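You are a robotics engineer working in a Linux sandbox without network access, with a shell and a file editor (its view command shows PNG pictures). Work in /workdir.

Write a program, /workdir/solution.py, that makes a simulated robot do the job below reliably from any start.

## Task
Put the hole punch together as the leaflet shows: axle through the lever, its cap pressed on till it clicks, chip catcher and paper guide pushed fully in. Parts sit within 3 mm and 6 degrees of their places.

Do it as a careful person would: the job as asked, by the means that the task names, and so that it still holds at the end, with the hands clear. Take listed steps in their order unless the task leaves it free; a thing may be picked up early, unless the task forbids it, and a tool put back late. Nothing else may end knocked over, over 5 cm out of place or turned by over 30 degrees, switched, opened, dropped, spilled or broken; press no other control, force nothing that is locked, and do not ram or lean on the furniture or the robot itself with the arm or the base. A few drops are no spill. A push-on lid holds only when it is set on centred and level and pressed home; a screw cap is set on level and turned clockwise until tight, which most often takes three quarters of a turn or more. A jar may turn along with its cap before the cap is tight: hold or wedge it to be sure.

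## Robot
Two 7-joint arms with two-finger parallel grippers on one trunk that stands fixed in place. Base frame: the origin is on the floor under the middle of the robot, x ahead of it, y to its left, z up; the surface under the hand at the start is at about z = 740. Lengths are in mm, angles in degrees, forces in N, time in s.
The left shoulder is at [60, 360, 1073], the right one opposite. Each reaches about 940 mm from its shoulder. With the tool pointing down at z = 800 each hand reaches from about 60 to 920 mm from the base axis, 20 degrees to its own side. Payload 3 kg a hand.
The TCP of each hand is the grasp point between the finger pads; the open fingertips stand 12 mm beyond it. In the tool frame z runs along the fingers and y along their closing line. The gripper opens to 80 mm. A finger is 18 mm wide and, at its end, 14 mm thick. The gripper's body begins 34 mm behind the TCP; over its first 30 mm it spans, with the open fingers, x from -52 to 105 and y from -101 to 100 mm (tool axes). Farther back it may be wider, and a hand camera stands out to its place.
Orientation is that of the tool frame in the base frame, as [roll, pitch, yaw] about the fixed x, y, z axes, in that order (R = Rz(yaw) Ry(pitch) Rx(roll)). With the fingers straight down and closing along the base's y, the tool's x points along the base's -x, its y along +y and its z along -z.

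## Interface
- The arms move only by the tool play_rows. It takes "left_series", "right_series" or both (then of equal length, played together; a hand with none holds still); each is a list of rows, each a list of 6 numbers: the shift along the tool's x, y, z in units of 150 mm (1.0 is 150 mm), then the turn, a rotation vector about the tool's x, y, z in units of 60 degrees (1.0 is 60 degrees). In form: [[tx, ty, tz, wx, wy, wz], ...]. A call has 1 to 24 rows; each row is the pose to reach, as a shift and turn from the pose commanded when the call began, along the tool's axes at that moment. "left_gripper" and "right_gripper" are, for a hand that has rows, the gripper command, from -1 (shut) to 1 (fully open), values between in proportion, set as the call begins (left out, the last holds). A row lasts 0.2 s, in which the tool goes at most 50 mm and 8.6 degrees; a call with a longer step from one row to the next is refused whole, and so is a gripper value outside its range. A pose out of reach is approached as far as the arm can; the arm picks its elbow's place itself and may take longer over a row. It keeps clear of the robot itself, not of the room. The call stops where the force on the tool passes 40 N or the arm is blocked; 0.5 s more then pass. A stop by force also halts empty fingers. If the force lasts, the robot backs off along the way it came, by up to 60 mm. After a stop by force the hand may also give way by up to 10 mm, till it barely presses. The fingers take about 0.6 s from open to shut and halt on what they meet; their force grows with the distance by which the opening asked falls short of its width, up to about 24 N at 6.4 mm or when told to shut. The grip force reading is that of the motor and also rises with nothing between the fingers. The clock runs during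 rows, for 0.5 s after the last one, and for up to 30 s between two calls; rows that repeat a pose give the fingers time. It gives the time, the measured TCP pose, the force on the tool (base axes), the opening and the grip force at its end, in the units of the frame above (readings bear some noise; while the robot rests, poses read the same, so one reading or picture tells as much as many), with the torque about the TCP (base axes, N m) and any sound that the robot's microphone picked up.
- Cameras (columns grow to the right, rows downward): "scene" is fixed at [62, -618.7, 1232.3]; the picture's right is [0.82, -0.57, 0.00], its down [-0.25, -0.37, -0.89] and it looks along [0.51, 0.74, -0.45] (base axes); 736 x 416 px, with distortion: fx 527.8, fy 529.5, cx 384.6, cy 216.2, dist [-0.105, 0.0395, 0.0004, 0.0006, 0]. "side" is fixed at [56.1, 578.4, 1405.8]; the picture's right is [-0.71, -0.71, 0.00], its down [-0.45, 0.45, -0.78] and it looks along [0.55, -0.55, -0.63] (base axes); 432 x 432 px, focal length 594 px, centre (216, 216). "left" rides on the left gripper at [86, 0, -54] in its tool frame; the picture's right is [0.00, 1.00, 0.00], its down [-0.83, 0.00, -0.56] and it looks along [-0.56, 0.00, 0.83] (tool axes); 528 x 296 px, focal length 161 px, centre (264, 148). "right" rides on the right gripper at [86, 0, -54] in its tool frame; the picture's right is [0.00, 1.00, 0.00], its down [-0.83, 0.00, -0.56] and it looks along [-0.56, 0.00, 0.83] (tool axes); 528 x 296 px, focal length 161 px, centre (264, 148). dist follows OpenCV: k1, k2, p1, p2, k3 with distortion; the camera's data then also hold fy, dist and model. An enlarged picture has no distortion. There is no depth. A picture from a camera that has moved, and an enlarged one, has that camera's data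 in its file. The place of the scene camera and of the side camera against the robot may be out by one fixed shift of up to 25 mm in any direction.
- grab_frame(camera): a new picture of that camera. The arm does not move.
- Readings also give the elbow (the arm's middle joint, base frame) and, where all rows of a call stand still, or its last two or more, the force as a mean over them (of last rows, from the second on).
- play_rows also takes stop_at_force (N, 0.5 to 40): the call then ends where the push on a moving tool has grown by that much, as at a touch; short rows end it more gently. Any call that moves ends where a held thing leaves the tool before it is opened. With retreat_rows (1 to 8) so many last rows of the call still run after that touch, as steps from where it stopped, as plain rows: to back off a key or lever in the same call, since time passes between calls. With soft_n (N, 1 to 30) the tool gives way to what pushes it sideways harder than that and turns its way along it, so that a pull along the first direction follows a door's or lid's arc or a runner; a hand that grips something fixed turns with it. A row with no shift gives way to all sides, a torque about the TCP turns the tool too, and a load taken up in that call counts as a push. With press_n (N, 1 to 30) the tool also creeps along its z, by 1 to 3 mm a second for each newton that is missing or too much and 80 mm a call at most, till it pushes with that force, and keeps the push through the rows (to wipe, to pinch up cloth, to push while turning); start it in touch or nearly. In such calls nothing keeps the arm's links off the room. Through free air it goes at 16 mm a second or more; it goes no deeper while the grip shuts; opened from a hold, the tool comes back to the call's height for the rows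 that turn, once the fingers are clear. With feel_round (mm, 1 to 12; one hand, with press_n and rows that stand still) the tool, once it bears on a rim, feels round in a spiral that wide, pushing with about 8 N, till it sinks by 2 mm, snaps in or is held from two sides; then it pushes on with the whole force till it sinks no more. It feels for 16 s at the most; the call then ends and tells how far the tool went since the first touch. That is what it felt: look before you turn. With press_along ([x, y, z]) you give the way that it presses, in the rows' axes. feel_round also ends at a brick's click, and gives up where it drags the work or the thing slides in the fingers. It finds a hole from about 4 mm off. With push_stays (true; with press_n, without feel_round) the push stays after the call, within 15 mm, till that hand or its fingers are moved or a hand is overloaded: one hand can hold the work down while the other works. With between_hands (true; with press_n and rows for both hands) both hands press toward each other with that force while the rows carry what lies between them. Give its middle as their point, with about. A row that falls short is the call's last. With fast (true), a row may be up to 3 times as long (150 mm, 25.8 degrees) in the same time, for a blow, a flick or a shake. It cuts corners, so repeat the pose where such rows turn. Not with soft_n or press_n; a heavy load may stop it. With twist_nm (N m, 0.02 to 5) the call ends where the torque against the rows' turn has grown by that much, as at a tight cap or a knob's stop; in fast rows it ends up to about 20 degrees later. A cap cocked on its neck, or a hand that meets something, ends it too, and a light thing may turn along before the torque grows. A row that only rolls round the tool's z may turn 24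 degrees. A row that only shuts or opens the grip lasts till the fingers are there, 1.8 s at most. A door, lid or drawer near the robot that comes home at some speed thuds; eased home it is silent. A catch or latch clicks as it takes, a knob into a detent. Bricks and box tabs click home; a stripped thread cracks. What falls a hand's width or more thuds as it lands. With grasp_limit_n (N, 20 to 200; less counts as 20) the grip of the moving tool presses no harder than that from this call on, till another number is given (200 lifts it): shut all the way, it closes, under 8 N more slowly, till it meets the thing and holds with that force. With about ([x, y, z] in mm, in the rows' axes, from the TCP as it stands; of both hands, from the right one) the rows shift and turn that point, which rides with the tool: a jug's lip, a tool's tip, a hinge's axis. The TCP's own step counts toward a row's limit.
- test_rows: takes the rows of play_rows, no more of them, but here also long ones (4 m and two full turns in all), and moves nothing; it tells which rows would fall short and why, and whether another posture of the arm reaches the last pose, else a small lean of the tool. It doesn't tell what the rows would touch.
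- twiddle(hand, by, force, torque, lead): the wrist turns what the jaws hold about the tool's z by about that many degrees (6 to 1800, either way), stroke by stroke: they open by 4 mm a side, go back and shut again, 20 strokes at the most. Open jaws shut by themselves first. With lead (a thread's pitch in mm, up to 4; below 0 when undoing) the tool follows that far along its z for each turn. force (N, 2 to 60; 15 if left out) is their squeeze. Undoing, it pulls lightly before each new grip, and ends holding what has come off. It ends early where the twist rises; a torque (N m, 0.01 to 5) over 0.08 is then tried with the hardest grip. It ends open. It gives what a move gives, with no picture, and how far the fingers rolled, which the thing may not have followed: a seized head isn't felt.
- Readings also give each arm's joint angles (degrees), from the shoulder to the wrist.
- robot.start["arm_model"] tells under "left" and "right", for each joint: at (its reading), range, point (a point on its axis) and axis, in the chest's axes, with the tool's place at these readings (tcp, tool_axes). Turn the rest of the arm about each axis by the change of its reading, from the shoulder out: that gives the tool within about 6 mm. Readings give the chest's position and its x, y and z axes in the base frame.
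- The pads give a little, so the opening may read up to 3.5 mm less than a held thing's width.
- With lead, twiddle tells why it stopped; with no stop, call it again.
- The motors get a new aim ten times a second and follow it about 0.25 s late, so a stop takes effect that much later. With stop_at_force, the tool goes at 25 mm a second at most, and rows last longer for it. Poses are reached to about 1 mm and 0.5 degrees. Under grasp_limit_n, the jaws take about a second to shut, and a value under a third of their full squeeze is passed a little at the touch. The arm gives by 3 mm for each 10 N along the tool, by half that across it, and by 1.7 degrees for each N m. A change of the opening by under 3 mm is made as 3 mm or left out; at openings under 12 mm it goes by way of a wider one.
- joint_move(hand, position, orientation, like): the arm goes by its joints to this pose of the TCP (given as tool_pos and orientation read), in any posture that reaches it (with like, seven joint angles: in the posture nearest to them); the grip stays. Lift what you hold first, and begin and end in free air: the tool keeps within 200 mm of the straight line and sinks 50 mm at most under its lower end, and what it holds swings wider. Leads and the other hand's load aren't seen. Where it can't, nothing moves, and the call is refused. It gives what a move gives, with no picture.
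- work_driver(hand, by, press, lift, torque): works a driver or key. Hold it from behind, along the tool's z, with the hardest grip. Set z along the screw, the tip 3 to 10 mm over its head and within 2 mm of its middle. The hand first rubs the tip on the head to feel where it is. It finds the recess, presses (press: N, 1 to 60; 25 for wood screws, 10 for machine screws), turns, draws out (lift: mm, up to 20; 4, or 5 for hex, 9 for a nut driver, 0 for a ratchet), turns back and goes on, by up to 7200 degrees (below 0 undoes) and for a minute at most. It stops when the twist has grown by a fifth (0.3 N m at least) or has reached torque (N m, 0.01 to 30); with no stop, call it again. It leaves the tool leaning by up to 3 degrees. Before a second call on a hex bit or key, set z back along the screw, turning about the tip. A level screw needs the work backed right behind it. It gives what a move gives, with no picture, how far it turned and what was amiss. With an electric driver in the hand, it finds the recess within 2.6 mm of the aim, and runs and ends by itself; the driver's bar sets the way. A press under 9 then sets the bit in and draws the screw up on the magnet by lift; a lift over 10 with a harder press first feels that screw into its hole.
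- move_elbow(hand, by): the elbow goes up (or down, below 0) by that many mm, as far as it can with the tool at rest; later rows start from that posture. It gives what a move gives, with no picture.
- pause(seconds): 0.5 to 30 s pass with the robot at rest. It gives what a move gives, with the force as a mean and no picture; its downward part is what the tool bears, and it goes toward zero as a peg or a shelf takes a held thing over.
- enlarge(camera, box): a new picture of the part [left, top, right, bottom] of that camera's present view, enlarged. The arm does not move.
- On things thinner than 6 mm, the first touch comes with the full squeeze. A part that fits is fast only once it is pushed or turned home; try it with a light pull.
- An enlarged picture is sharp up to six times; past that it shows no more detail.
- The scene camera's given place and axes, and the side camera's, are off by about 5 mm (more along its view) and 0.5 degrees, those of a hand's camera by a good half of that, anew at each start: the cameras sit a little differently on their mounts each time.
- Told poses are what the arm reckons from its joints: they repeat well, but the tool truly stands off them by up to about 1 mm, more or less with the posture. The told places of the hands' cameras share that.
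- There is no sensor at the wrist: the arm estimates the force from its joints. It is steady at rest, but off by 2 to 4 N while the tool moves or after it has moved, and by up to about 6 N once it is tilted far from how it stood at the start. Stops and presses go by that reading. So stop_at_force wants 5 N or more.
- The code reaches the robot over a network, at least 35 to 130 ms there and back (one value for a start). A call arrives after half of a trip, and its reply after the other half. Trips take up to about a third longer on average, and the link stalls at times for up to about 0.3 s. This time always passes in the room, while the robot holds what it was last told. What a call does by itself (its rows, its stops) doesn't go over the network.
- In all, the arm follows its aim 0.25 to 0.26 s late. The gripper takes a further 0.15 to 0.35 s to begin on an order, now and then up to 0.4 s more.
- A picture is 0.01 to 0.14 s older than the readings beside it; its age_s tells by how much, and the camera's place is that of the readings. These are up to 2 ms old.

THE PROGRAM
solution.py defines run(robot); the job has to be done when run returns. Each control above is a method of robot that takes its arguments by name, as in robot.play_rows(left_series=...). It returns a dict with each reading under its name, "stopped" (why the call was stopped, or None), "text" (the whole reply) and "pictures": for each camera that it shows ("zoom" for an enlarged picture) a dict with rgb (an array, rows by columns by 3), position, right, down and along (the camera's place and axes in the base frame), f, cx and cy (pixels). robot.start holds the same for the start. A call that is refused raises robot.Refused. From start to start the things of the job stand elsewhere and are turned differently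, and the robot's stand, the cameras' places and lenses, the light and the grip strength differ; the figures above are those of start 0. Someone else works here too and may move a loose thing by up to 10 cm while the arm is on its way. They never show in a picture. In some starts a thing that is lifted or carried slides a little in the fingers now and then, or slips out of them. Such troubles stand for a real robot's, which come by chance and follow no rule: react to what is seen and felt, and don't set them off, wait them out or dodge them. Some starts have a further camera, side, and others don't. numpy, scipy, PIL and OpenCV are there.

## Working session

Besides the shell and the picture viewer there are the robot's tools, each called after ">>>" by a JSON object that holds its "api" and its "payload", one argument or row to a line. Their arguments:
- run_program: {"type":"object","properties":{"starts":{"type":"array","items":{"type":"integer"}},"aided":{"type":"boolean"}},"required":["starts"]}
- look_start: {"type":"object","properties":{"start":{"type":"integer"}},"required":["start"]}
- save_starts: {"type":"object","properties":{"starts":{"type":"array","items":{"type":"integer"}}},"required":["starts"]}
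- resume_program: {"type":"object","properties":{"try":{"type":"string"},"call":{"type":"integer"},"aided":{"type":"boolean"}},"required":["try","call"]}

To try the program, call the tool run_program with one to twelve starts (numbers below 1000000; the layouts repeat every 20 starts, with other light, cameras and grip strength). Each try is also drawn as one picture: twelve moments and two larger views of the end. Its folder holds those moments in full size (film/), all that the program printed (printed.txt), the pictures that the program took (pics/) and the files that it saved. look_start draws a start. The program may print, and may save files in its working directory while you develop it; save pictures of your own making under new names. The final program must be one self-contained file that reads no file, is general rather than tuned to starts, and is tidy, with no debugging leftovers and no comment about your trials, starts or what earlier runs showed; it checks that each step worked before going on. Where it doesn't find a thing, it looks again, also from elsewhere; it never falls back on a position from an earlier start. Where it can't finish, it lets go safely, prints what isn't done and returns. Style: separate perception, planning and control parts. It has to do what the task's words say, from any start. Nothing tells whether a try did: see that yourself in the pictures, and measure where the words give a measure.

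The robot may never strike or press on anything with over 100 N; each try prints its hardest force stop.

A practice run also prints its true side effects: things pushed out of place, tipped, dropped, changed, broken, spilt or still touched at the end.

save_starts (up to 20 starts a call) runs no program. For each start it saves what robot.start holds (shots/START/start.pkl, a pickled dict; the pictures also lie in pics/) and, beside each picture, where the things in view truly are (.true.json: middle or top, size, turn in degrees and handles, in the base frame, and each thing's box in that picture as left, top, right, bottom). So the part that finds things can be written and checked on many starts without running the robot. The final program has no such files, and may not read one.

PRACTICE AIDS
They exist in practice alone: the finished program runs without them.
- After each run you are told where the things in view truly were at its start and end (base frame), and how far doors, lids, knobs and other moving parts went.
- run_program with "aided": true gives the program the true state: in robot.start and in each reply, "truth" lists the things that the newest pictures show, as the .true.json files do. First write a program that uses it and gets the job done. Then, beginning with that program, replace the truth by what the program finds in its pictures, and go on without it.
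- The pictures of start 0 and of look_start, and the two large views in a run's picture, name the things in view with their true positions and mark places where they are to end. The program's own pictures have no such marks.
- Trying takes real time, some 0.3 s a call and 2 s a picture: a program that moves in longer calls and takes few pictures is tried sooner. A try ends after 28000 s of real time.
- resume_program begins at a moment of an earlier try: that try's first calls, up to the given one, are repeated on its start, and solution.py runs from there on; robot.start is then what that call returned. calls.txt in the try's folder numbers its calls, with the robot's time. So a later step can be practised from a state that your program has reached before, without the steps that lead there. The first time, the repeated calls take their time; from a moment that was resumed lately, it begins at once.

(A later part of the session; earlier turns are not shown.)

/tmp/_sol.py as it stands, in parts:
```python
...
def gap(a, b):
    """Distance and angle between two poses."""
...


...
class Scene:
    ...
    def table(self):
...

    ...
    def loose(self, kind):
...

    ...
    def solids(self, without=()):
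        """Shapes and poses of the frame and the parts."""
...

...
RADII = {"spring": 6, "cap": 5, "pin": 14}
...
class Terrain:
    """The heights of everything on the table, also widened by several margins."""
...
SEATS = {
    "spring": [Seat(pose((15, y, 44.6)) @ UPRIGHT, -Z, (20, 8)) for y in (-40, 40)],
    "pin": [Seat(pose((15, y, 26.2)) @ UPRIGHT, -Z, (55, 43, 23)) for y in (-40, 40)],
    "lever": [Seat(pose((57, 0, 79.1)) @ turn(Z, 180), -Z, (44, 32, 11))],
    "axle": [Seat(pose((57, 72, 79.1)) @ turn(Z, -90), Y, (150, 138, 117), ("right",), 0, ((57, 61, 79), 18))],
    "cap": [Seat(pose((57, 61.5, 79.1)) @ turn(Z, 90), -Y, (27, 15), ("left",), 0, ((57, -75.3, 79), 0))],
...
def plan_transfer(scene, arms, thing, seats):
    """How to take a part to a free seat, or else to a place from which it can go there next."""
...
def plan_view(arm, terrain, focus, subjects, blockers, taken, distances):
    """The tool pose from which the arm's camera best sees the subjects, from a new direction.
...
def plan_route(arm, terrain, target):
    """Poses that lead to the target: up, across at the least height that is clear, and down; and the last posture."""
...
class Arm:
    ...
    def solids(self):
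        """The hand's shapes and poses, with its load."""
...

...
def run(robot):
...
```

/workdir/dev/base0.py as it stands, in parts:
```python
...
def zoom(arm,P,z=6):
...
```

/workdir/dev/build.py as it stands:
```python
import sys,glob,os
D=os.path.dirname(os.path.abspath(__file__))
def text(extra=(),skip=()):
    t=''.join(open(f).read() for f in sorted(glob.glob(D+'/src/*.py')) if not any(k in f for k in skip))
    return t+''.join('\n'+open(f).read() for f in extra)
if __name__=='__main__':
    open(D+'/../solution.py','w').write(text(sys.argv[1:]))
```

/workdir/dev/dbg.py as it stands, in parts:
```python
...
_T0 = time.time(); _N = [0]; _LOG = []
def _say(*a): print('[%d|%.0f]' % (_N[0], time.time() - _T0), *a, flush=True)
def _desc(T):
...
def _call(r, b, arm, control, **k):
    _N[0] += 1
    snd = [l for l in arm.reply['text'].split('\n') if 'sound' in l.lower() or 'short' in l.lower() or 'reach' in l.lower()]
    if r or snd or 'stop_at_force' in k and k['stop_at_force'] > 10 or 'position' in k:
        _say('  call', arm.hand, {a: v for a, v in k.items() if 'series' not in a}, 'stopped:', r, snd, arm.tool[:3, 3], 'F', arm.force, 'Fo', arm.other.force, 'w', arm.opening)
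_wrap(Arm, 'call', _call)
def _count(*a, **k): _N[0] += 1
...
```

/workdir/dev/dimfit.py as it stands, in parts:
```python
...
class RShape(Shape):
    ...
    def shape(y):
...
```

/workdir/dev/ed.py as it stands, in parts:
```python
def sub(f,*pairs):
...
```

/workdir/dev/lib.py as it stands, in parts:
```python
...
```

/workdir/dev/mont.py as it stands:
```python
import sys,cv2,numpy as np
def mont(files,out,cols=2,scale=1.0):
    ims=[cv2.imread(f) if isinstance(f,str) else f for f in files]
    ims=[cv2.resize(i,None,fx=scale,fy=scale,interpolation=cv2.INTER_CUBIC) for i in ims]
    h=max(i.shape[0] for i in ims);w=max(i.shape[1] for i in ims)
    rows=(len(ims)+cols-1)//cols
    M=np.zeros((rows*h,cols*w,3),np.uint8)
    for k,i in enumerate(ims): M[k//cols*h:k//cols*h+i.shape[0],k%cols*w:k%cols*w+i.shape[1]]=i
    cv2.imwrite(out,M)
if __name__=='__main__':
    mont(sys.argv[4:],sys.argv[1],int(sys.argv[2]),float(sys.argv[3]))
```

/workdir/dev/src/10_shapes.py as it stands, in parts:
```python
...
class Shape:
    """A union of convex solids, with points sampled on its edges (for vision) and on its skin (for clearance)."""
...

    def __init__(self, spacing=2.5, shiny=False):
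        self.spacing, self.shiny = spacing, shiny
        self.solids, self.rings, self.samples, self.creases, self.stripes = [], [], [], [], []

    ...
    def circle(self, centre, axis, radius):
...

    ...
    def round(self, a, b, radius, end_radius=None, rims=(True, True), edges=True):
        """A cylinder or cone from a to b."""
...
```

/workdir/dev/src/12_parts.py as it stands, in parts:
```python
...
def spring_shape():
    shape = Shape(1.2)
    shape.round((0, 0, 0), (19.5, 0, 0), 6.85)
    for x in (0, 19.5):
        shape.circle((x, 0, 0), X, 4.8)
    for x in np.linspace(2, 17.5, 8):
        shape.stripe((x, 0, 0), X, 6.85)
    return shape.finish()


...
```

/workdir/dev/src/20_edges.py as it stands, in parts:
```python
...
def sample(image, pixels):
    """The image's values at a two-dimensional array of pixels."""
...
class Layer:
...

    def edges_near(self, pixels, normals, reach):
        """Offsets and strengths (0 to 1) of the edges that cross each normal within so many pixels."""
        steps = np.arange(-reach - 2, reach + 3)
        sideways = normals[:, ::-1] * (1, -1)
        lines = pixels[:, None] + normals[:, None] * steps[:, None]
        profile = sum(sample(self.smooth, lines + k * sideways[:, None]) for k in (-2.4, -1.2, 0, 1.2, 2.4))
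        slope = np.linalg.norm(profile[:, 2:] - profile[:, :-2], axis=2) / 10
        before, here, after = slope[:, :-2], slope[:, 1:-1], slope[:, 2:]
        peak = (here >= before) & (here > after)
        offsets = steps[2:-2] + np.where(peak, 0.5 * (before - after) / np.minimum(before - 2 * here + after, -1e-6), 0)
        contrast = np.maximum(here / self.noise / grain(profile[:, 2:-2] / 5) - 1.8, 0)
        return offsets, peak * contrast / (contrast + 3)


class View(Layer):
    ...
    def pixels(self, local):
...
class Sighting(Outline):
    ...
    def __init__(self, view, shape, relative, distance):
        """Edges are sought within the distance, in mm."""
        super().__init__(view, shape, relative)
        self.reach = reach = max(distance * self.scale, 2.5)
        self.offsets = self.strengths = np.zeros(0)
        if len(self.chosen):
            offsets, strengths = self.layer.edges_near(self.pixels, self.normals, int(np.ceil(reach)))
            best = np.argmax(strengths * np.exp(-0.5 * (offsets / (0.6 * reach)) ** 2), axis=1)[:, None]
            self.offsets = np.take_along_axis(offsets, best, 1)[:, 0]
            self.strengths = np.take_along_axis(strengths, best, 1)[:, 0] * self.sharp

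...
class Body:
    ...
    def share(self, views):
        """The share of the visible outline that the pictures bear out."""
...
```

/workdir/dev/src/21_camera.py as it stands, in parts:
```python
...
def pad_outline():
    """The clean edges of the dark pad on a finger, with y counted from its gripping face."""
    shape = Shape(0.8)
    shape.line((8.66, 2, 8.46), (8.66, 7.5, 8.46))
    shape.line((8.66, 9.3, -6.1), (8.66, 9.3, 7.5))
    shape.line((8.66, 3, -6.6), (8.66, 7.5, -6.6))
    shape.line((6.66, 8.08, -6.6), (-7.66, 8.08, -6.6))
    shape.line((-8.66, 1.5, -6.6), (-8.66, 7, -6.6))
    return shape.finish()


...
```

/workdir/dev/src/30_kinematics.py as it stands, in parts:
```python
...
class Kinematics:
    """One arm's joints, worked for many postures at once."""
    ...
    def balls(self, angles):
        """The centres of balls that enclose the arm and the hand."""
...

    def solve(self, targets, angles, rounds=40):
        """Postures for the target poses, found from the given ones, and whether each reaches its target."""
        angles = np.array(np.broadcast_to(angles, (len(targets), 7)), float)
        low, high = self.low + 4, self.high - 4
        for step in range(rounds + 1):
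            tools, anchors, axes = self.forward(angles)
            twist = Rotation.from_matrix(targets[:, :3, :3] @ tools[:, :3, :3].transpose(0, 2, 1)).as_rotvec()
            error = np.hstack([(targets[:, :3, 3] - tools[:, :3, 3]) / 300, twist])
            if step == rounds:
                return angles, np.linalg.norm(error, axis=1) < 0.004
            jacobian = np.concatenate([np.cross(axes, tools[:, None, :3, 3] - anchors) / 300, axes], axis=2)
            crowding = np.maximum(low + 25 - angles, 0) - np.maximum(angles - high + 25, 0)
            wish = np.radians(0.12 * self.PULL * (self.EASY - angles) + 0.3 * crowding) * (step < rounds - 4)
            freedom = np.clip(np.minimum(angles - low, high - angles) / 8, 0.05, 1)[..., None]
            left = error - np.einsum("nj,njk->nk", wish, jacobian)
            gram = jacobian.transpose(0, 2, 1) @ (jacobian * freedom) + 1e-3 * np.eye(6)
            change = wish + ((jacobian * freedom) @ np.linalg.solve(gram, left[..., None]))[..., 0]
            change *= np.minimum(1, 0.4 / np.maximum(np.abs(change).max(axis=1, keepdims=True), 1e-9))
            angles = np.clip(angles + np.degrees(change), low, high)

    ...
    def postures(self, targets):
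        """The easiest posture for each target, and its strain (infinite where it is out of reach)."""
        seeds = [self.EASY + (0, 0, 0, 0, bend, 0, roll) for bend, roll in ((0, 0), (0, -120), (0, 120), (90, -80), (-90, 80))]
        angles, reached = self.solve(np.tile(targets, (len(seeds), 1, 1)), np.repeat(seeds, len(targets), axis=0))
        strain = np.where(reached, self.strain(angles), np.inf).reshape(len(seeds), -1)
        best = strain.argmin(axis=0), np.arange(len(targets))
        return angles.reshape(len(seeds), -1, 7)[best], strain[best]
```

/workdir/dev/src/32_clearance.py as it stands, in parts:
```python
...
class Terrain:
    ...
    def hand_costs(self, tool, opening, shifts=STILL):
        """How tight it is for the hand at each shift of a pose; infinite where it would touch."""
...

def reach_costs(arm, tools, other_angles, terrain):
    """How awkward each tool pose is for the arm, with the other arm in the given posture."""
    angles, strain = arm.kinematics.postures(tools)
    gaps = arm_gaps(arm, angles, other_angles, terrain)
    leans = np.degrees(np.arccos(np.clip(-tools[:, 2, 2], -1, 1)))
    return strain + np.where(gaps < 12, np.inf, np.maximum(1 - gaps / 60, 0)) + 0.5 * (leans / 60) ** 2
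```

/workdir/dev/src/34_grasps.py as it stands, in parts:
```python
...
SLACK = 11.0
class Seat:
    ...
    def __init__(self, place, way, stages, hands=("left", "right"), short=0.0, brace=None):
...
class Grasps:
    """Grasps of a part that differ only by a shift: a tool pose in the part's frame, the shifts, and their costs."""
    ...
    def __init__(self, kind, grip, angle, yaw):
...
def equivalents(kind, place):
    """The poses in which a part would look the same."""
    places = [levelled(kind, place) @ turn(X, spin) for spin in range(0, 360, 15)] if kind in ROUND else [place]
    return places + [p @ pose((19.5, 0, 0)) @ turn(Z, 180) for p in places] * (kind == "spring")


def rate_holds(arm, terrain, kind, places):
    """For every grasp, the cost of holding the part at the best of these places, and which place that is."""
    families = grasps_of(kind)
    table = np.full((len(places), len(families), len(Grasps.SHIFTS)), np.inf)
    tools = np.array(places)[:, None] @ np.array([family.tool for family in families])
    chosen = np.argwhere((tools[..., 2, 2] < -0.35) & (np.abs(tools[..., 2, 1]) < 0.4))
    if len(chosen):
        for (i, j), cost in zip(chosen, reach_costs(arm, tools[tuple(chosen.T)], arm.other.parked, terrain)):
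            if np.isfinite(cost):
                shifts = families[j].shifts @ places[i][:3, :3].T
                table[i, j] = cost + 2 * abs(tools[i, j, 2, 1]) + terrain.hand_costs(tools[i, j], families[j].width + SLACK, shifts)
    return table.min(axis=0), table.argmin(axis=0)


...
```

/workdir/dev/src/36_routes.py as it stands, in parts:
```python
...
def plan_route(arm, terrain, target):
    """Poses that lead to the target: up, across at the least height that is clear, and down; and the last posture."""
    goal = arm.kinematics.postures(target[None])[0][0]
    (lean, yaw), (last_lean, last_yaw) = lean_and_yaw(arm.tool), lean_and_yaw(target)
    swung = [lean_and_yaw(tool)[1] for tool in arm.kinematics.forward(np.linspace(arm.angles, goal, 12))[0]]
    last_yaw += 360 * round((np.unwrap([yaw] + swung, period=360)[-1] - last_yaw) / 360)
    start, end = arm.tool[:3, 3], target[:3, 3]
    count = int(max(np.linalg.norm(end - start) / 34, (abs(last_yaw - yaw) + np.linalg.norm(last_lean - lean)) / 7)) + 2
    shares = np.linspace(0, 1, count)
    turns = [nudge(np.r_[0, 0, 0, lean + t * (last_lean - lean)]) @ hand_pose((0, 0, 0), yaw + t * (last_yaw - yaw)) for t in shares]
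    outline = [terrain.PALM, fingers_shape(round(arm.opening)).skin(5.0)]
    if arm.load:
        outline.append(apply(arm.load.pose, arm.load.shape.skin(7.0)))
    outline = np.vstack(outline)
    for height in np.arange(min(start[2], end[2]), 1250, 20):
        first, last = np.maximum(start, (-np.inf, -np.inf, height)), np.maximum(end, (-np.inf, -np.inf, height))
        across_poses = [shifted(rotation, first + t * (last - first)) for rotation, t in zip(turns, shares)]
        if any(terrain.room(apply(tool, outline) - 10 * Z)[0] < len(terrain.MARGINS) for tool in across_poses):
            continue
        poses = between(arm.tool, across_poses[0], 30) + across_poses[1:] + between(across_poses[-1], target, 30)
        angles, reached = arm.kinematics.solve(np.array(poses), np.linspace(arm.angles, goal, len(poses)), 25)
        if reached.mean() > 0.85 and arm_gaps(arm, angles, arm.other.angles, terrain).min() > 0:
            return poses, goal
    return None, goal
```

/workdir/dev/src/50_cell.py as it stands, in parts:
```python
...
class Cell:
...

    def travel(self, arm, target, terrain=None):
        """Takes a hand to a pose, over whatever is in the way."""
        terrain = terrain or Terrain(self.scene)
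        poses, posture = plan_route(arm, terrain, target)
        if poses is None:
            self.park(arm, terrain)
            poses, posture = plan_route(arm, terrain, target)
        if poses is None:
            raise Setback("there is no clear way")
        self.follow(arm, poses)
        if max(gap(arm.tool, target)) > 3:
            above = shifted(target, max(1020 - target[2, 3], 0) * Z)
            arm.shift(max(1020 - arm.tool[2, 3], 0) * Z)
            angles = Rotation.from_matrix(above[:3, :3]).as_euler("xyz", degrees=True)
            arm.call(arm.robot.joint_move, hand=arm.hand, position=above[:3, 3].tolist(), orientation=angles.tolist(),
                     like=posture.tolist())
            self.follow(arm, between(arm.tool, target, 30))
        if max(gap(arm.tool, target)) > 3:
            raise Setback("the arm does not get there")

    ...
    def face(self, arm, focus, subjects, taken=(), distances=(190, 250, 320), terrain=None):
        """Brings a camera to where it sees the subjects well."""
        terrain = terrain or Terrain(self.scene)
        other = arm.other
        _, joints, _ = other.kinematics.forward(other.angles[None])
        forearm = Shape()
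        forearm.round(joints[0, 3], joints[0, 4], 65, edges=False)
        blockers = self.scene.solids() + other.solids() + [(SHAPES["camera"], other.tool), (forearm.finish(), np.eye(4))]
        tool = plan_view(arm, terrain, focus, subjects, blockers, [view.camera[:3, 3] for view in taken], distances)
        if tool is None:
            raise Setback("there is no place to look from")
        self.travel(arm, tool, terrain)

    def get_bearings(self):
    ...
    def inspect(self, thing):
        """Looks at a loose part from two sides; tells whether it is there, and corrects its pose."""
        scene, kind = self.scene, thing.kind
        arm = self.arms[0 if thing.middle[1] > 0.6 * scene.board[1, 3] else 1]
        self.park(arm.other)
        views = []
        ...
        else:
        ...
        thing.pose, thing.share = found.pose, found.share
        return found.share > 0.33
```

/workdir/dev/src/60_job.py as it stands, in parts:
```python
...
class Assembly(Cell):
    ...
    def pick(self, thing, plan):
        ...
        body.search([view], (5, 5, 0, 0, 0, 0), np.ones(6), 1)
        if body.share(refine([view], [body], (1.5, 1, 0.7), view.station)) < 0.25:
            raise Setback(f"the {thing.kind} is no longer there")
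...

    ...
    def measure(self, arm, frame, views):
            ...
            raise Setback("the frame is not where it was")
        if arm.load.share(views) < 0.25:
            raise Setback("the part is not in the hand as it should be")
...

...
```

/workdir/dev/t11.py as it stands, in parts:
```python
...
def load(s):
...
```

View /tmp/m.png

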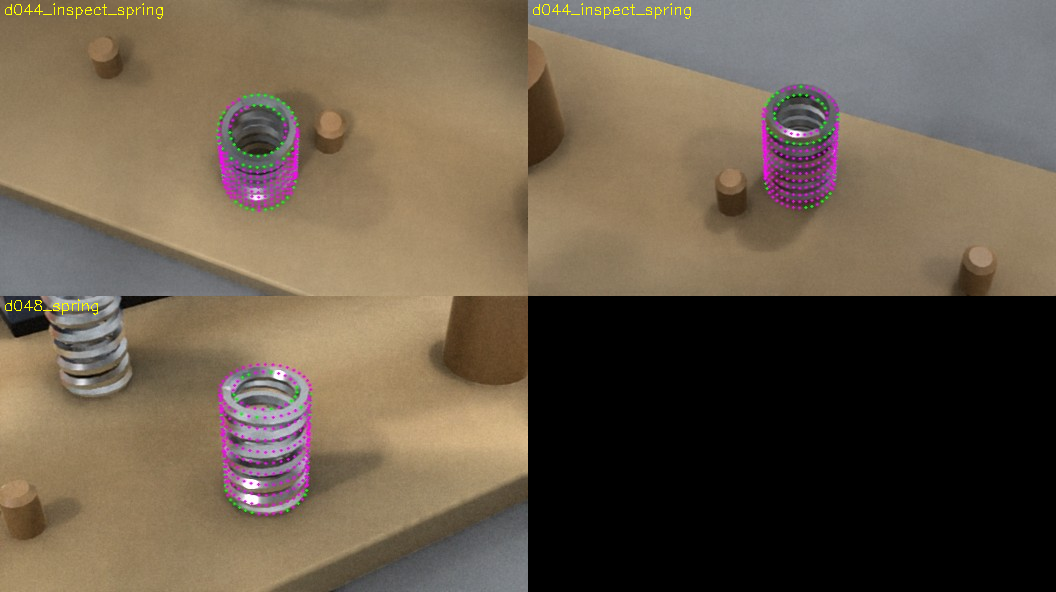

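```bash
cd /workdir/dev; python3 - <<'E'
from lib import *
r='../runs/011_start1/pics/'
fs=sorted(glob.glob(r+'*zoom.png'))
a=cv2.imread(fs[-3])[60:240,180:350];b=cv2.imread(fs[-4])[60:240,180:350]
c=cv2.imread(fs[-2]);d=cv2.imread(fs[-1])
up=lambda i,k:cv2.resize(np.clip(i*1.3,0,255).astype(np.uint8),None,fx=k,fy=k,interpolation=cv2.INTER_CUBIC)[::-1,::-1]
top=np.hstack([up(a,3),up(b,3)]);bot=np.hstack([up(c,1),up(d,1)])
top=np.pad(top,((0,0),(0,bot.shape[1]-top.shape[1]),(0,0)))
cv2.imwrite('/tmp/m.png',np.vstack([top,bot]))
E
tail -5 ../runs/011_start1/calls.txt
```

```text
56 107.7 s enlarge
57 113.1 s play_rows
58 113.2 s enlarge
59 116.2 s play_rows
60 117.1 s play_rows
```

View /tmp/m.png

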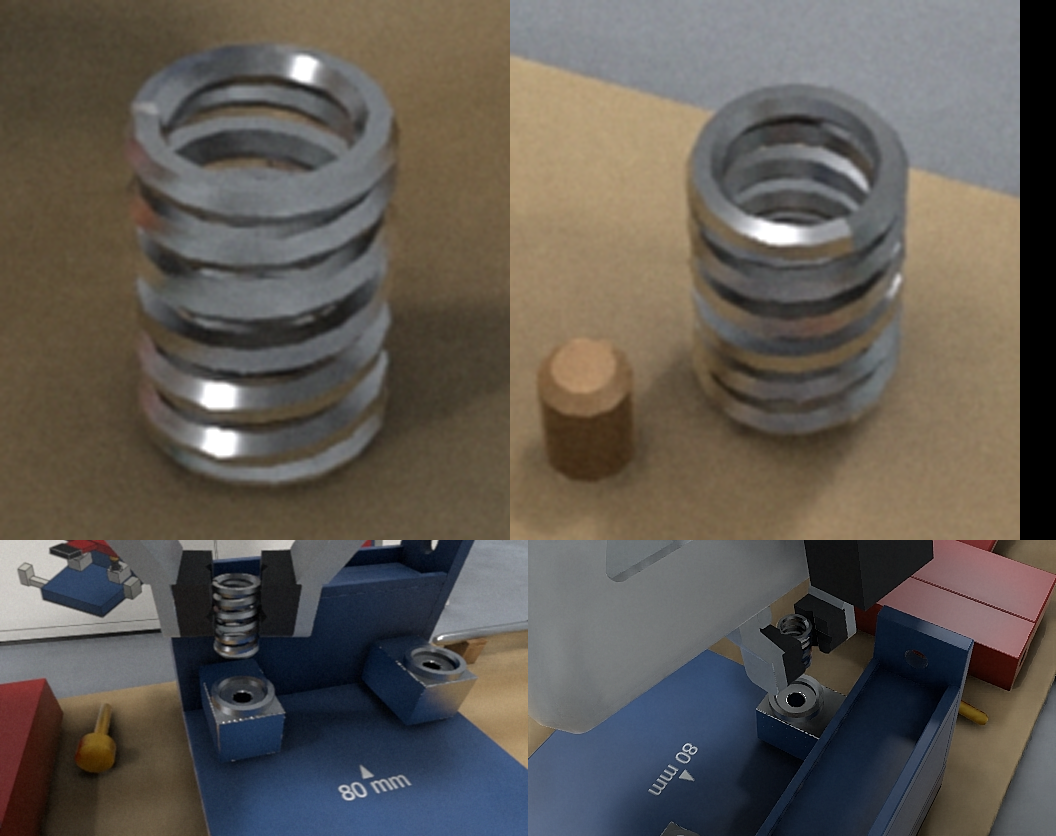

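```bash
cd /workdir/dev; cat > t12.py <<'E'
from t11 import *
import cProfile,pstats
sc,arms=load(22);th=sc.loose('spring')[0];a=arms[0]
def go():
    t=time.time();T=Terrain(sc);print('terrain',time.time()-t);t=time.time()
    v=plan_view(a,T,th.middle,[(th.shape,th.pose,np.inf)],sc.solids(),[],(170,220,280));print('view',time.time()-t);t=time.time()
    r=plan_route(a,T,v);print('route',time.time()-t);t=time.time()
    plan_transfer(sc,arms,th,SEATS['spring']);print('transfer',time.time()-t);t=time.time()
cProfile.run('go()','/tmp/prof');pstats.Stats('/tmp/prof').sort_stats('tottime').print_stats(14)
E
export OMP_NUM_THREADS=1 OPENBLAS_NUM_THREADS=1; python3 t12.py | cut -c1-150 | grep -v '^$'
```

```text
terrain 0.17833709716796875
view 0.646632194519043
route 0.06604766845703125
transfer 12.11734127998352
Thu Dec 24 01:06:05 2026    /tmp/prof
         1334201 function calls (1334193 primitive calls) in 13.009 seconds
   Ordered by: internal time
   List reduced from 268 to 14 due to restriction <14>
   ncalls  tottime  percall  cumtime  percall filename:lineno(function)
     7217    3.663    0.001    8.362    0.001 /tmp/_sol.py:1231(room)
    33257    2.059    0.000    2.059    0.000 {method 'reduce' of 'numpy.ufunc' objects}
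    14537    1.492    0.000    2.750    0.000 /tmp/_sol.py:1218(cells)
      371    1.484    0.004    1.784    0.005 /tmp/_sol.py:1134(forward)
        9    0.990    0.110    3.552    0.395 /tmp/_sol.py:1157(solve)
       10    0.230    0.023    0.230    0.023 {dilate}
    28229    0.145    0.000    0.145    0.000 {method 'astype' of 'numpy.ndarray' objects}
    12033    0.144    0.000    0.148    0.000 /tmp/_sol.py:57(apply)
```

```bash
cd /workdir/runs; for d in 009* 010* 011*; do echo $d $(stat -c %y $d/solution.py | cut -c12-19) $(stat -c %y $d/pics/000_left.png | cut -c12-19) $(stat -c %y $d/printed.txt | cut -c12-19) $(tail -1 $d/calls.txt); done; cat 011_start1/calls.txt | tr '\n' ';'
```

```text
009_start22 23:51:48 00:00:00 23:51:48 28 16.5 s enlarge
009_start23 23:51:47 00:00:00 23:51:48 28 17.3 s enlarge
009_start25 23:52:11 00:00:00 23:52:12 28 17.9 s enlarge
009_start26 23:51:47 00:00:00 23:51:47 28 18.8 s enlarge
009_start32 23:51:14 00:00:00 23:51:14 28 19.0 s enlarge
009_start34 23:51:12 00:00:00 23:51:12 28 19.7 s enlarge
009_start35 23:52:12 00:00:00 23:52:12 28 19.6 s enlarge
009_start36 23:51:12 00:00:00 23:51:12 28 17.2 s enlarge
009_start37 23:51:46 00:00:00 23:51:46 28 17.5 s enlarge
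009_start38 23:51:12 00:00:00 23:51:12 28 18.6 s enlarge
010_start5 00:05:09 00:00:00 00:05:09 75 101.7 s enlarge
011_start1 01:01:37 00:00:00 01:04:11 60 117.1 s play_rows
1 1.2 s play_rows;2 3.0 s play_rows;3 5.0 s play_rows;4 6.1 s play_rows;5 6.2 s enlarge;6 8.2 s play_rows;7 9.3 s play_rows;8 9.6 s enlarge;9 10.8 s play_rows;10 12.5 s play_rows;11 14.5 s play_rows;12 15.7 s play_rows;13 15.7 s enlarge;14 17.7 s play_rows;15 19.0 s play_rows;16 19.1 s enlarge;17 20.5 s play_rows;18 21.8 s play_rows;19 21.9 s grab_frame;20 22.1 s grab_frame;21 23.8 s play_rows;22 24.9 s play_rows;23 26.8 s play_rows;24 27.9 s play_rows;25 28.0 s grab_frame;26 28.1 s grab_frame;27 28.2 s enlarge;28 28.3 s enlarge;29 28.4 s enlarge;30 28.5 s enlarge;31 28.5 s enlarge;32 28.6 s enlarge;33 28.8 s enlarge;34 28.9 s enlarge;35 29.0 s enlarge;36 29.0 s enlarge;37 29.1 s enlarge;38 29.2 s enlarge;39 62.8 s play_rows;40 67.0 s play_rows;41 67.0 s enlarge;42 73.3 s play_rows;43 75.5 s play_rows;44 75.5 s enlarge;45 90.2 s play_rows;46 95.8 s play_rows;47 96.8 s play_rows;48 96.8 s enlarge;49 97.8 s play_rows;50 99.4 s play_rows;51 100.4 s play_rows;52 101.4 s play_rows;53 102.9 s play_rows;54 104.5 s play_rows;55 107.7 s play_rows;56 107.7 s enlarge;57 113.1 s play_rows;58 113.2 s enlarge;59 116.2 s play_rows;60 117.1 s play_rows;
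```

```bash
cd /workdir/dev; python3 - <<'E'
from ed import sub
sub('12_parts.py','''    shape.round((0, 0, 0), (19.5, 0, 0), 6.85)
    for x in (0, 19.5):
        shape.circle((x, 0, 0), X, 4.8)
    for x in np.linspace(2, 17.5, 8):
''','''    shape.round((1, 0, 0), (18.5, 0, 0), 6.85)
    for x, end in ((1, 0), (18.5, 19.5)):
        shape.round((x, 0, 0), (end, 0, 0), 6.7, 5.8, edges=False)
        shape.circle((end, 0, 0), X, 4.8)
    for x in np.linspace(3, 16.5, 7):
''','shape = Shape(1.2)\n    shape.round((1, 0','shape = Shape(1.2, detail=2.2)\n    shape.round((1, 0')
sub('10_shapes.py','''    def __init__(self, spacing=2.5, shiny=False):
        self.spacing, self.shiny = spacing, shiny
''','''    def __init__(self, spacing=2.5, shiny=False, detail=4.0):
        """`detail` is the finest resolution, in pixels a mm, at which the real thing's edges are like the shape's."""
        self.spacing, self.shiny, self.detail = spacing, shiny, detail
''')
sub('21_camera.py','shape = Shape(0.8)','shape = Shape(0.8, detail=10.0)')
sub('20_edges.py','''    def edges_near(self, pixels, normals, reach):
        """Offsets and strengths (0 to 1) of the edges that cross each normal within so many pixels."""
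        steps = np.arange(-reach - 2, reach + 3)
        sideways = normals[:, ::-1] * (1, -1)
        lines = pixels[:, None] + normals[:, None] * steps[:, None]
        profile = sum(sample(self.smooth, lines + k * sideways[:, None]) for k in (-2.4, -1.2, 0, 1.2, 2.4))
''','''    def edges_near(self, pixels, normals, reach, stride):
        """Offsets and strengths (0 to 1) of the edges that cross each normal within a reach, at a stride of pixels."""
        if ("smooth", stride) not in self.fields:
            self.fields["smooth", stride] = cv2.GaussianBlur(self.rgb, (0, 0), 0.8 * stride)
        count = int(np.ceil(reach / stride)) + 2
        steps = np.arange(-count, count + 1) * stride
        sideways = normals[:, None, ::-1] * (stride, -stride)
        lines = pixels[:, None] + normals[:, None] * steps[:, None]
        profile = sum(sample(self.fields["smooth", stride], lines + k * sideways) for k in (-2.4, -1.2, 0, 1.2, 2.4))
''','np.where(peak, 0.5 * (before - after)','np.where(peak, 0.5 * stride * (before - after)',
'''        self.reach = reach = max(distance * self.scale, 2.5)
''','''        stride = max(1, round(2 * self.scale / shape.detail) / 2)
        self.reach = reach = max(distance * self.scale, 2.5 * stride)
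''','self.layer.edges_near(self.pixels, self.normals, int(np.ceil(reach)))','self.layer.edges_near(self.pixels, self.normals, reach, stride)')
sub('34_grasps.py','''    table = np.full((len(places), len(families), len(Grasps.SHIFTS)), np.inf)
''','''    table = np.full((len(places), len(families), len(Grasps.SHIFTS)), np.inf)
    least = np.full(len(families), np.inf)
''','''        for (i, j), cost in zip(chosen, reach_costs(arm, tools[tuple(chosen.T)], arm.other.parked, terrain)):
            if np.isfinite(cost):
                shifts = families[j].shifts @ places[i][:3, :3].T
                table[i, j] = cost + 2 * abs(tools[i, j, 2, 1]) + terrain.hand_costs(tools[i, j], families[j].width + SLACK, shifts)
''','''        candidates = tools[tuple(chosen.T)]
        costs = reach_costs(arm, candidates, arm.other.parked, terrain) + 2 * np.abs(candidates[:, 2, 1])
        for (i, j), cost in zip(chosen[costs.argsort()], np.sort(costs)):
            if cost < least[j] + 0.1:
                usable = np.isfinite(families[j].costs)
                shifts = families[j].shifts[usable] @ places[i][:3, :3].T
                table[i, j, usable] = cost + terrain.hand_costs(tools[i, j], families[j].width + SLACK, shifts)
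                least[j] = table[:, j].min()
''','for spin in range(0, 360, 15)]','for spin in range(0, 360, 18)]')
sub('30_kinematics.py','def solve(self, targets, angles, rounds=40):','def solve(self, targets, angles, rounds=26):',
'((0, 0), (0, -120), (0, 120), (90, -80), (-90, 80))','((0, -70), (0, 70), (90, -80), (-90, 80))')
sub('32_clearance.py','''def reach_costs(arm, tools, other_angles, terrain):
    """How awkward each tool pose is for the arm, with the other arm in the given posture."""''','''def reach_costs(arm, tools, other_angles, terrain):
    """How awkward each tool pose is for the arm, with the other arm in the given posture."""''',
'np.where(gaps < 12, np.inf, np.maximum(1 - gaps / 60, 0))','np.where(gaps < 12, np.inf, 3 * np.maximum(1 - gaps / 80, 0) ** 2)')
sub('36_routes.py','np.linalg.norm(end - start) / 34','np.linalg.norm(end - start) / (34 if arm.load else 45)')
sub('50_cell.py','''    def travel(self, arm, target, terrain=None):
        """Takes a hand to a pose, over whatever is in the way."""''','''    def travel(self, arm, target, terrain=None, tolerance=3):
        """Takes a hand to a pose, over whatever is in the way."""''','''        if max(gap(arm.tool, target)) > 3:''','''        if max(gap(arm.tool, target)) > tolerance:''',
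'''        self.travel(arm, tool, terrain)
''','''        self.travel(arm, tool, terrain, 40)
''','return found.share > 0.33','return found.share > 0.28')
sub('60_job.py','view.station)) < 0.25:','view.station)) < 0.15:','if arm.load.share(views) < 0.25:','if arm.load.share(views) < 0.12:')
sub('dbg.py',"def _say(*a): print('[%d|%.0f]' % (_N[0], time.time() - _T0), *a, flush=True)","_F = open('trace.txt', 'w')\ndef _say(*a): print('[%d|%.0f]' % (_N[0], time.time() - _T0), *a, flush=True, file=_F)",
"'Fo', arm.other.force, 'w', arm.opening)","'Fo', arm.other.force, 'w', arm.opening)\n    if any('reach' in l for l in snd): _say('   angles', arm.angles, arm.other.angles, 'gap', (np.linalg.norm(arm.kinematics.balls(arm.angles)[0][:, None] - arm.other.kinematics.balls(arm.other.angles)[0], axis=2) - Kinematics.RADII[:, None] - Kinematics.RADII).min())")
open('dbg.py','a').write('''_run = run
def run(robot):
    try: _run(robot)
    except Exception: _say(traceback.format_exc()[-900:])
''')
E
export OMP_NUM_THREADS=1 OPENBLAS_NUM_THREADS=1; python3 t12.py | head -4;  python3 t11.py 22; python3 build.py dbg.py
```

```text
terrain 0.19032001495361328
view 0.5449347496032715
route 0.05284833908081055
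transfer 7.566770792007446
== 22 [630.45  35.52 748.  ]
spring  right 0.6 [-40.  97.  10.] ax1.0 | lean11@ -92 yaw  90 camhigh | lean11@  18 yaw-162 camhigh | g [17.75  0.    0.  ]  7s
spring  left  0.8 [40. 94. 10.] ax1.0 | lean11@ -95 yaw  90 camhigh | lean11@ -18 yaw 162 camhigh | g [17.75  0.    5.  ]  5s
pin     right 2.7 [-168.   -4.    2.] ax-0.1 | lean26@ -28 yaw -28 camlow | lean68@ -36 yaw 144 camhigh | g [47.1  0.   8. ]  2s
pin     left  2.6 [-194.  -57.   -0.] ax-0.0 | lean46@  58 yaw-122 camhigh | lean45@  -0 yaw  -0 camlow | g [47.1  0.   9. ]  1s
lever   left  0.5 [ 29. 201.  22.] ax0.0 | lean 1@  24 yaw -90 camhigh | lean 0@   0 yaw   0 camhigh | g [66.22  0.   11.6 ]  1s
axle    right 2.1 [  76. -176.   18.] ax0.0 | lean18@  -3 yaw  90 camhigh | lean 0@  90 yaw  90 camhigh | g [146.2   0.    3. ]  0s
cap     left  0.9 [ -51. -254.   14.] ax0.1 | lean 3@  -0 yaw 180 camhigh | lean 0@ -90 yaw -90 camhigh | g [12.4  0.   2. ]  0s
catcher right 1.3 [-165. -174.   13.] ax-0.0 | lean 4@ 165 yaw  81 camhigh | lean 0@  90 yaw  90 camhigh | g [123.   0.  16.]  0s
guide   left  1.0 [-127.  270.   14.] ax0.0 | lean 1@  74 yaw -28 camhigh | lean 0@ -90 yaw -90 camhigh | g [137.4   0.   23. ]  0s
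```

>>> {"api": "run_program", "payload": {
  "starts": [1,11,17,2]
}}

```text
start 1: the program ran to its end; ended at 104 s after 62 calls; force stops 0; side effects: hp spring1 is still touched; picture: runs/012_start1/film.png
truly, at the start (base frame, mm): return spring middle [583.0, 86.0, 758.0], turned 28.0 degrees; punch pin middle [737.0, 137.0, 754.0], turned -91.0 degrees; return spring middle [539.0, 73.0, 758.0], turned 50.0 degrees; punch pin middle [701.0, -182.0, 754.0], turned 180.0 degrees; punch lever middle [710.0, 237.0, 771.0], turned -180.0 degrees; lever axle middle [754.0, -141.0, 766.0], turned -180.0 degrees; chip catcher middle [612.0, -163.0, 761.0], turned -7.0 degrees; paper guide middle [540.0, 327.0, 762.0], turned -152.0 degrees; axle cap middle [629.0, -219.0, 761.0], turned 146.0 degrees; punch kit board middle [650.0, 35.0, 754.0], turned -90.0 degrees; punch frame middle [680.0, 35.0, 795.0], turned -90.0 degrees; teal t-shirt middle [612.0, 477.0, 784.0], its own corners (two of the hem, then the upper outer ends) [[620.0, 383.0, 743.0], [594.0, 487.0, 742.0], [741.0, 397.0, 752.0], [553.0, 408.0, 741.0]], the middle of its top edge [644.0, 587.0, 744.0], 12% lying open
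truly, at the end (base frame, mm): return spring middle [698.0, 75.0, 806.0], turned -174.0 degrees; punch pin middle [737.0, 137.0, 754.0], turned -91.0 degrees; return spring middle [539.0, 73.0, 758.0], turned 50.0 degrees; punch pin middle [701.0, -182.0, 754.0], turned 180.0 degrees; punch lever middle [710.0, 237.0, 771.0], turned -180.0 degrees; lever axle middle [754.0, -141.0, 766.0], turned -180.0 degrees; chip catcher middle [612.0, -163.0, 761.0], turned -7.0 degrees; paper guide middle [540.0, 327.0, 762.0], turned -152.0 degrees; axle cap middle [629.0, -219.0, 761.0], turned 146.0 degrees; punch frame middle [680.0, 35.0, 795.0], turned -90.0 degrees; punch kit board middle [650.0, 35.0, 754.0], turned -90.0 degrees; hole punch leaflet middle [954.0, 39.0, 873.0], turned -95.0 degrees; teal t-shirt middle [612.0, 477.0, 784.0], its own corners (two of the hem, then the upper outer ends) [[620.0, 383.0, 743.0], [594.0, 487.0, 742.0], [741.0, 397.0, 752.0], [553.0, 408.0, 741.0]], the middle of its top edge [644.0, 587.0, 744.0], 12% lying open

start 11: the program ran to its end; ended at 218 s after 119 calls; force stops 0; side effects: none; picture: runs/012_start11/film.png
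truly, at the start (base frame, mm): return spring middle [500.0, 24.0, 758.0], turned 141.0 degrees; punch pin middle [458.0, 120.0, 746.0], turned -5.0 degrees; return spring middle [510.0, -23.0, 758.0], turned 44.0 degrees; punch pin middle [571.0, -115.0, 754.0], turned 78.0 degrees; punch lever middle [680.0, 188.0, 760.0], turned -9.0 degrees; lever axle middle [704.0, -191.0, 766.0], turned -180.0 degrees; chip catcher middle [639.0, -257.0, 761.0], turned 84.0 degrees; paper guide middle [511.0, 182.0, 762.0], turned -169.0 degrees; axle cap middle [579.0, -269.0, 761.0], turned 146.0 degrees; teal t-shirt middle [562.0, 427.0, 784.0], its own corners (two of the hem, then the upper outer ends) [[570.0, 333.0, 743.0], [544.0, 437.0, 742.0], [691.0, 347.0, 752.0], [503.0, 358.0, 741.0]], the middle of its top edge [594.0, 537.0, 744.0], 12% lying open; punch frame middle [630.0, -15.0, 795.0], turned -90.0 degrees; punch kit board middle [600.0, -15.0, 754.0], turned -90.0 degrees
truly, at the end (base frame, mm): return spring middle [645.0, -55.0, 803.0], turned -93.0 degrees; punch pin middle [458.0, 120.0, 746.0], turned -5.0 degrees; return spring middle [645.0, 26.0, 803.0], turned -170.0 degrees; punch pin middle [571.0, -115.0, 754.0], turned 78.0 degrees; punch lever middle [680.0, 188.0, 760.0], turned -9.0 degrees; lever axle middle [704.0, -191.0, 766.0], turned -180.0 degrees; chip catcher middle [639.0, -257.0, 761.0], turned 84.0 degrees; paper guide middle [511.0, 182.0, 762.0], turned -169.0 degrees; axle cap middle [579.0, -269.0, 761.0], turned 146.0 degrees; punch kit board middle [600.0, -15.0, 754.0], turned -90.0 degrees; punch frame middle [630.0, -15.0, 795.0], turned -90.0 degrees; teal t-shirt middle [562.0, 427.0, 784.0], its own corners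 (two of the hem, then the upper outer ends) [[570.0, 333.0, 743.0], [544.0, 437.0, 742.0], [691.0, 347.0, 752.0], [503.0, 358.0, 741.0]], the middle of its top edge [594.0, 537.0, 744.0], 12% lying open

start 17: the program ran to its end; ended at 478 s after 279 calls; force stops 0; side effects: none; picture: runs/012_start17/film.png
truly, at the start (base frame, mm): return spring middle [527.0, 93.0, 758.0], turned 101.0 degrees; punch pin middle [480.0, 104.0, 754.0], turned 40.0 degrees; return spring middle [500.0, 63.0, 758.0], turned -90.0 degrees; punch pin middle [515.0, -207.0, 754.0], turned 53.0 degrees; punch lever middle [665.0, 208.0, 771.0], turned 29.0 degrees; lever axle middle [704.0, -141.0, 766.0], turned -180.0 degrees; chip catcher middle [540.0, -88.0, 761.0], turned -165.0 degrees; paper guide middle [470.0, 235.0, 762.0], turned -43.0 degrees; axle cap middle [579.0, -219.0, 761.0], turned 146.0 degrees; punch frame middle [630.0, 35.0, 795.0], turned -90.0 degrees; punch kit board middle [600.0, 35.0, 754.0], turned -90.0 degrees; teal t-shirt middle [562.0, 477.0, 784.0], its own corners (two of the hem, then the upper outer ends) [[570.0, 383.0, 743.0], [544.0, 487.0, 742.0], [691.0, 397.0, 752.0], [503.0, 408.0, 741.0]], the middle of its top edge [594.0, 587.0, 744.0], 12% lying open
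truly, at the end (base frame, mm): return spring middle [645.0, 75.0, 803.0], turned 119.0 degrees; punch pin middle [646.0, -5.0, 799.0], turned 102.0 degrees; return spring middle [645.0, -5.0, 803.0], turned 19.0 degrees; punch pin middle [645.0, 75.0, 799.0], turned 65.0 degrees; punch lever middle [665.0, 208.0, 771.0], turned 29.0 degrees; lever axle middle [704.0, -141.0, 766.0], turned -180.0 degrees; chip catcher middle [540.0, -88.0, 761.0], turned -165.0 degrees; paper guide middle [470.0, 235.0, 762.0], turned -43.0 degrees; axle cap middle [579.0, -219.0, 761.0], turned 146.0 degrees; punch frame middle [630.0, 35.0, 795.0], turned -90.0 degrees; punch kit board middle [600.0, 35.0, 754.0], turned -90.0 degrees; teal t-shirt middle [562.0, 477.0, 784.0], its own corners (two of the hem, then the upper outer ends) [[570.0, 383.0, 743.0], [544.0, 487.0, 742.0], [691.0, 397.0, 752.0], [503.0, 408.0, 741.0]], the middle of its top edge [594.0, 587.0, 744.0], 12% lying open

start 2: the program ran to its end; ended at 495 s after 268 calls; force stops 0; side effects: hp lever is still touched; picture: runs/012_start2/film.png
truly, at the start (base frame, mm): return spring middle [670.0, 130.0, 758.0], turned -89.0 degrees; punch pin middle [463.0, 33.0, 750.0], turned -117.0 degrees; return spring middle [590.0, 133.0, 758.0], turned 90.0 degrees; punch pin middle [435.0, -23.0, 746.0], turned -50.0 degrees; punch lever middle [660.0, 236.0, 771.0], turned -180.0 degrees; lever axle middle [704.0, -142.0, 766.0], turned -180.0 degrees; chip catcher middle [464.0, -140.0, 760.0], turned -100.0 degrees; paper guide middle [504.0, 306.0, 762.0], turned -28.0 degrees; axle cap middle [579.0, -219.0, 761.0], turned 146.0 degrees; punch frame middle [630.0,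 35.0, 795.0], turned -90.0 degrees; punch kit board middle [600.0, 35.0, 754.0], turned -90.0 degrees; hole punch leaflet middle [887.0, -3.0, 873.0], turned -95.0 degrees; teal t-shirt middle [562.0, 477.0, 784.0], its own corners (two of the hem, then the upper outer ends) [[570.0, 383.0, 743.0], [544.0, 487.0, 742.0], [691.0, 396.0, 752.0], [503.0, 408.0, 741.0]], the middle of its top edge [594.0, 587.0, 744.0], 12% lying open
truly, at the end (base frame, mm): return spring middle [645.0, 75.0, 803.0], turned -22.0 degrees; punch pin middle [645.0, 75.0, 799.0], turned 90.0 degrees; return spring middle [645.0, -5.0, 804.0], turned -159.0 degrees; punch pin middle [645.0, -5.0, 800.0], turned 4.0 degrees; punch lever middle [660.0, 237.0, 770.0], turned 180.0 degrees; lever axle middle [704.0, -142.0, 766.0], turned -180.0 degrees; chip catcher middle [464.0, -140.0, 760.0], turned -100.0 degrees; paper guide middle [504.0, 306.0, 762.0], turned -28.0 degrees; axle cap middle [579.0, -219.0, 761.0], turned 146.0 degrees; punch frame middle [630.0, 35.0, 795.0], turned -90.0 degrees; punch kit board middle [600.0, 35.0, 754.0], turned -90.0 degrees; teal t-shirt middle [562.0, 477.0, 784.0], its own corners (two of the hem, then the upper outer ends) [[570.0, 383.0, 743.0], [544.0, 487.0, 742.0], [691.0, 396.0, 752.0], [503.0, 408.0, 741.0]], the middle of its top edge [594.0, 587.0, 744.0], 12% lying open; hole punch leaflet middle [887.0, -3.0, 873.0], turned -95.0 degrees
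```

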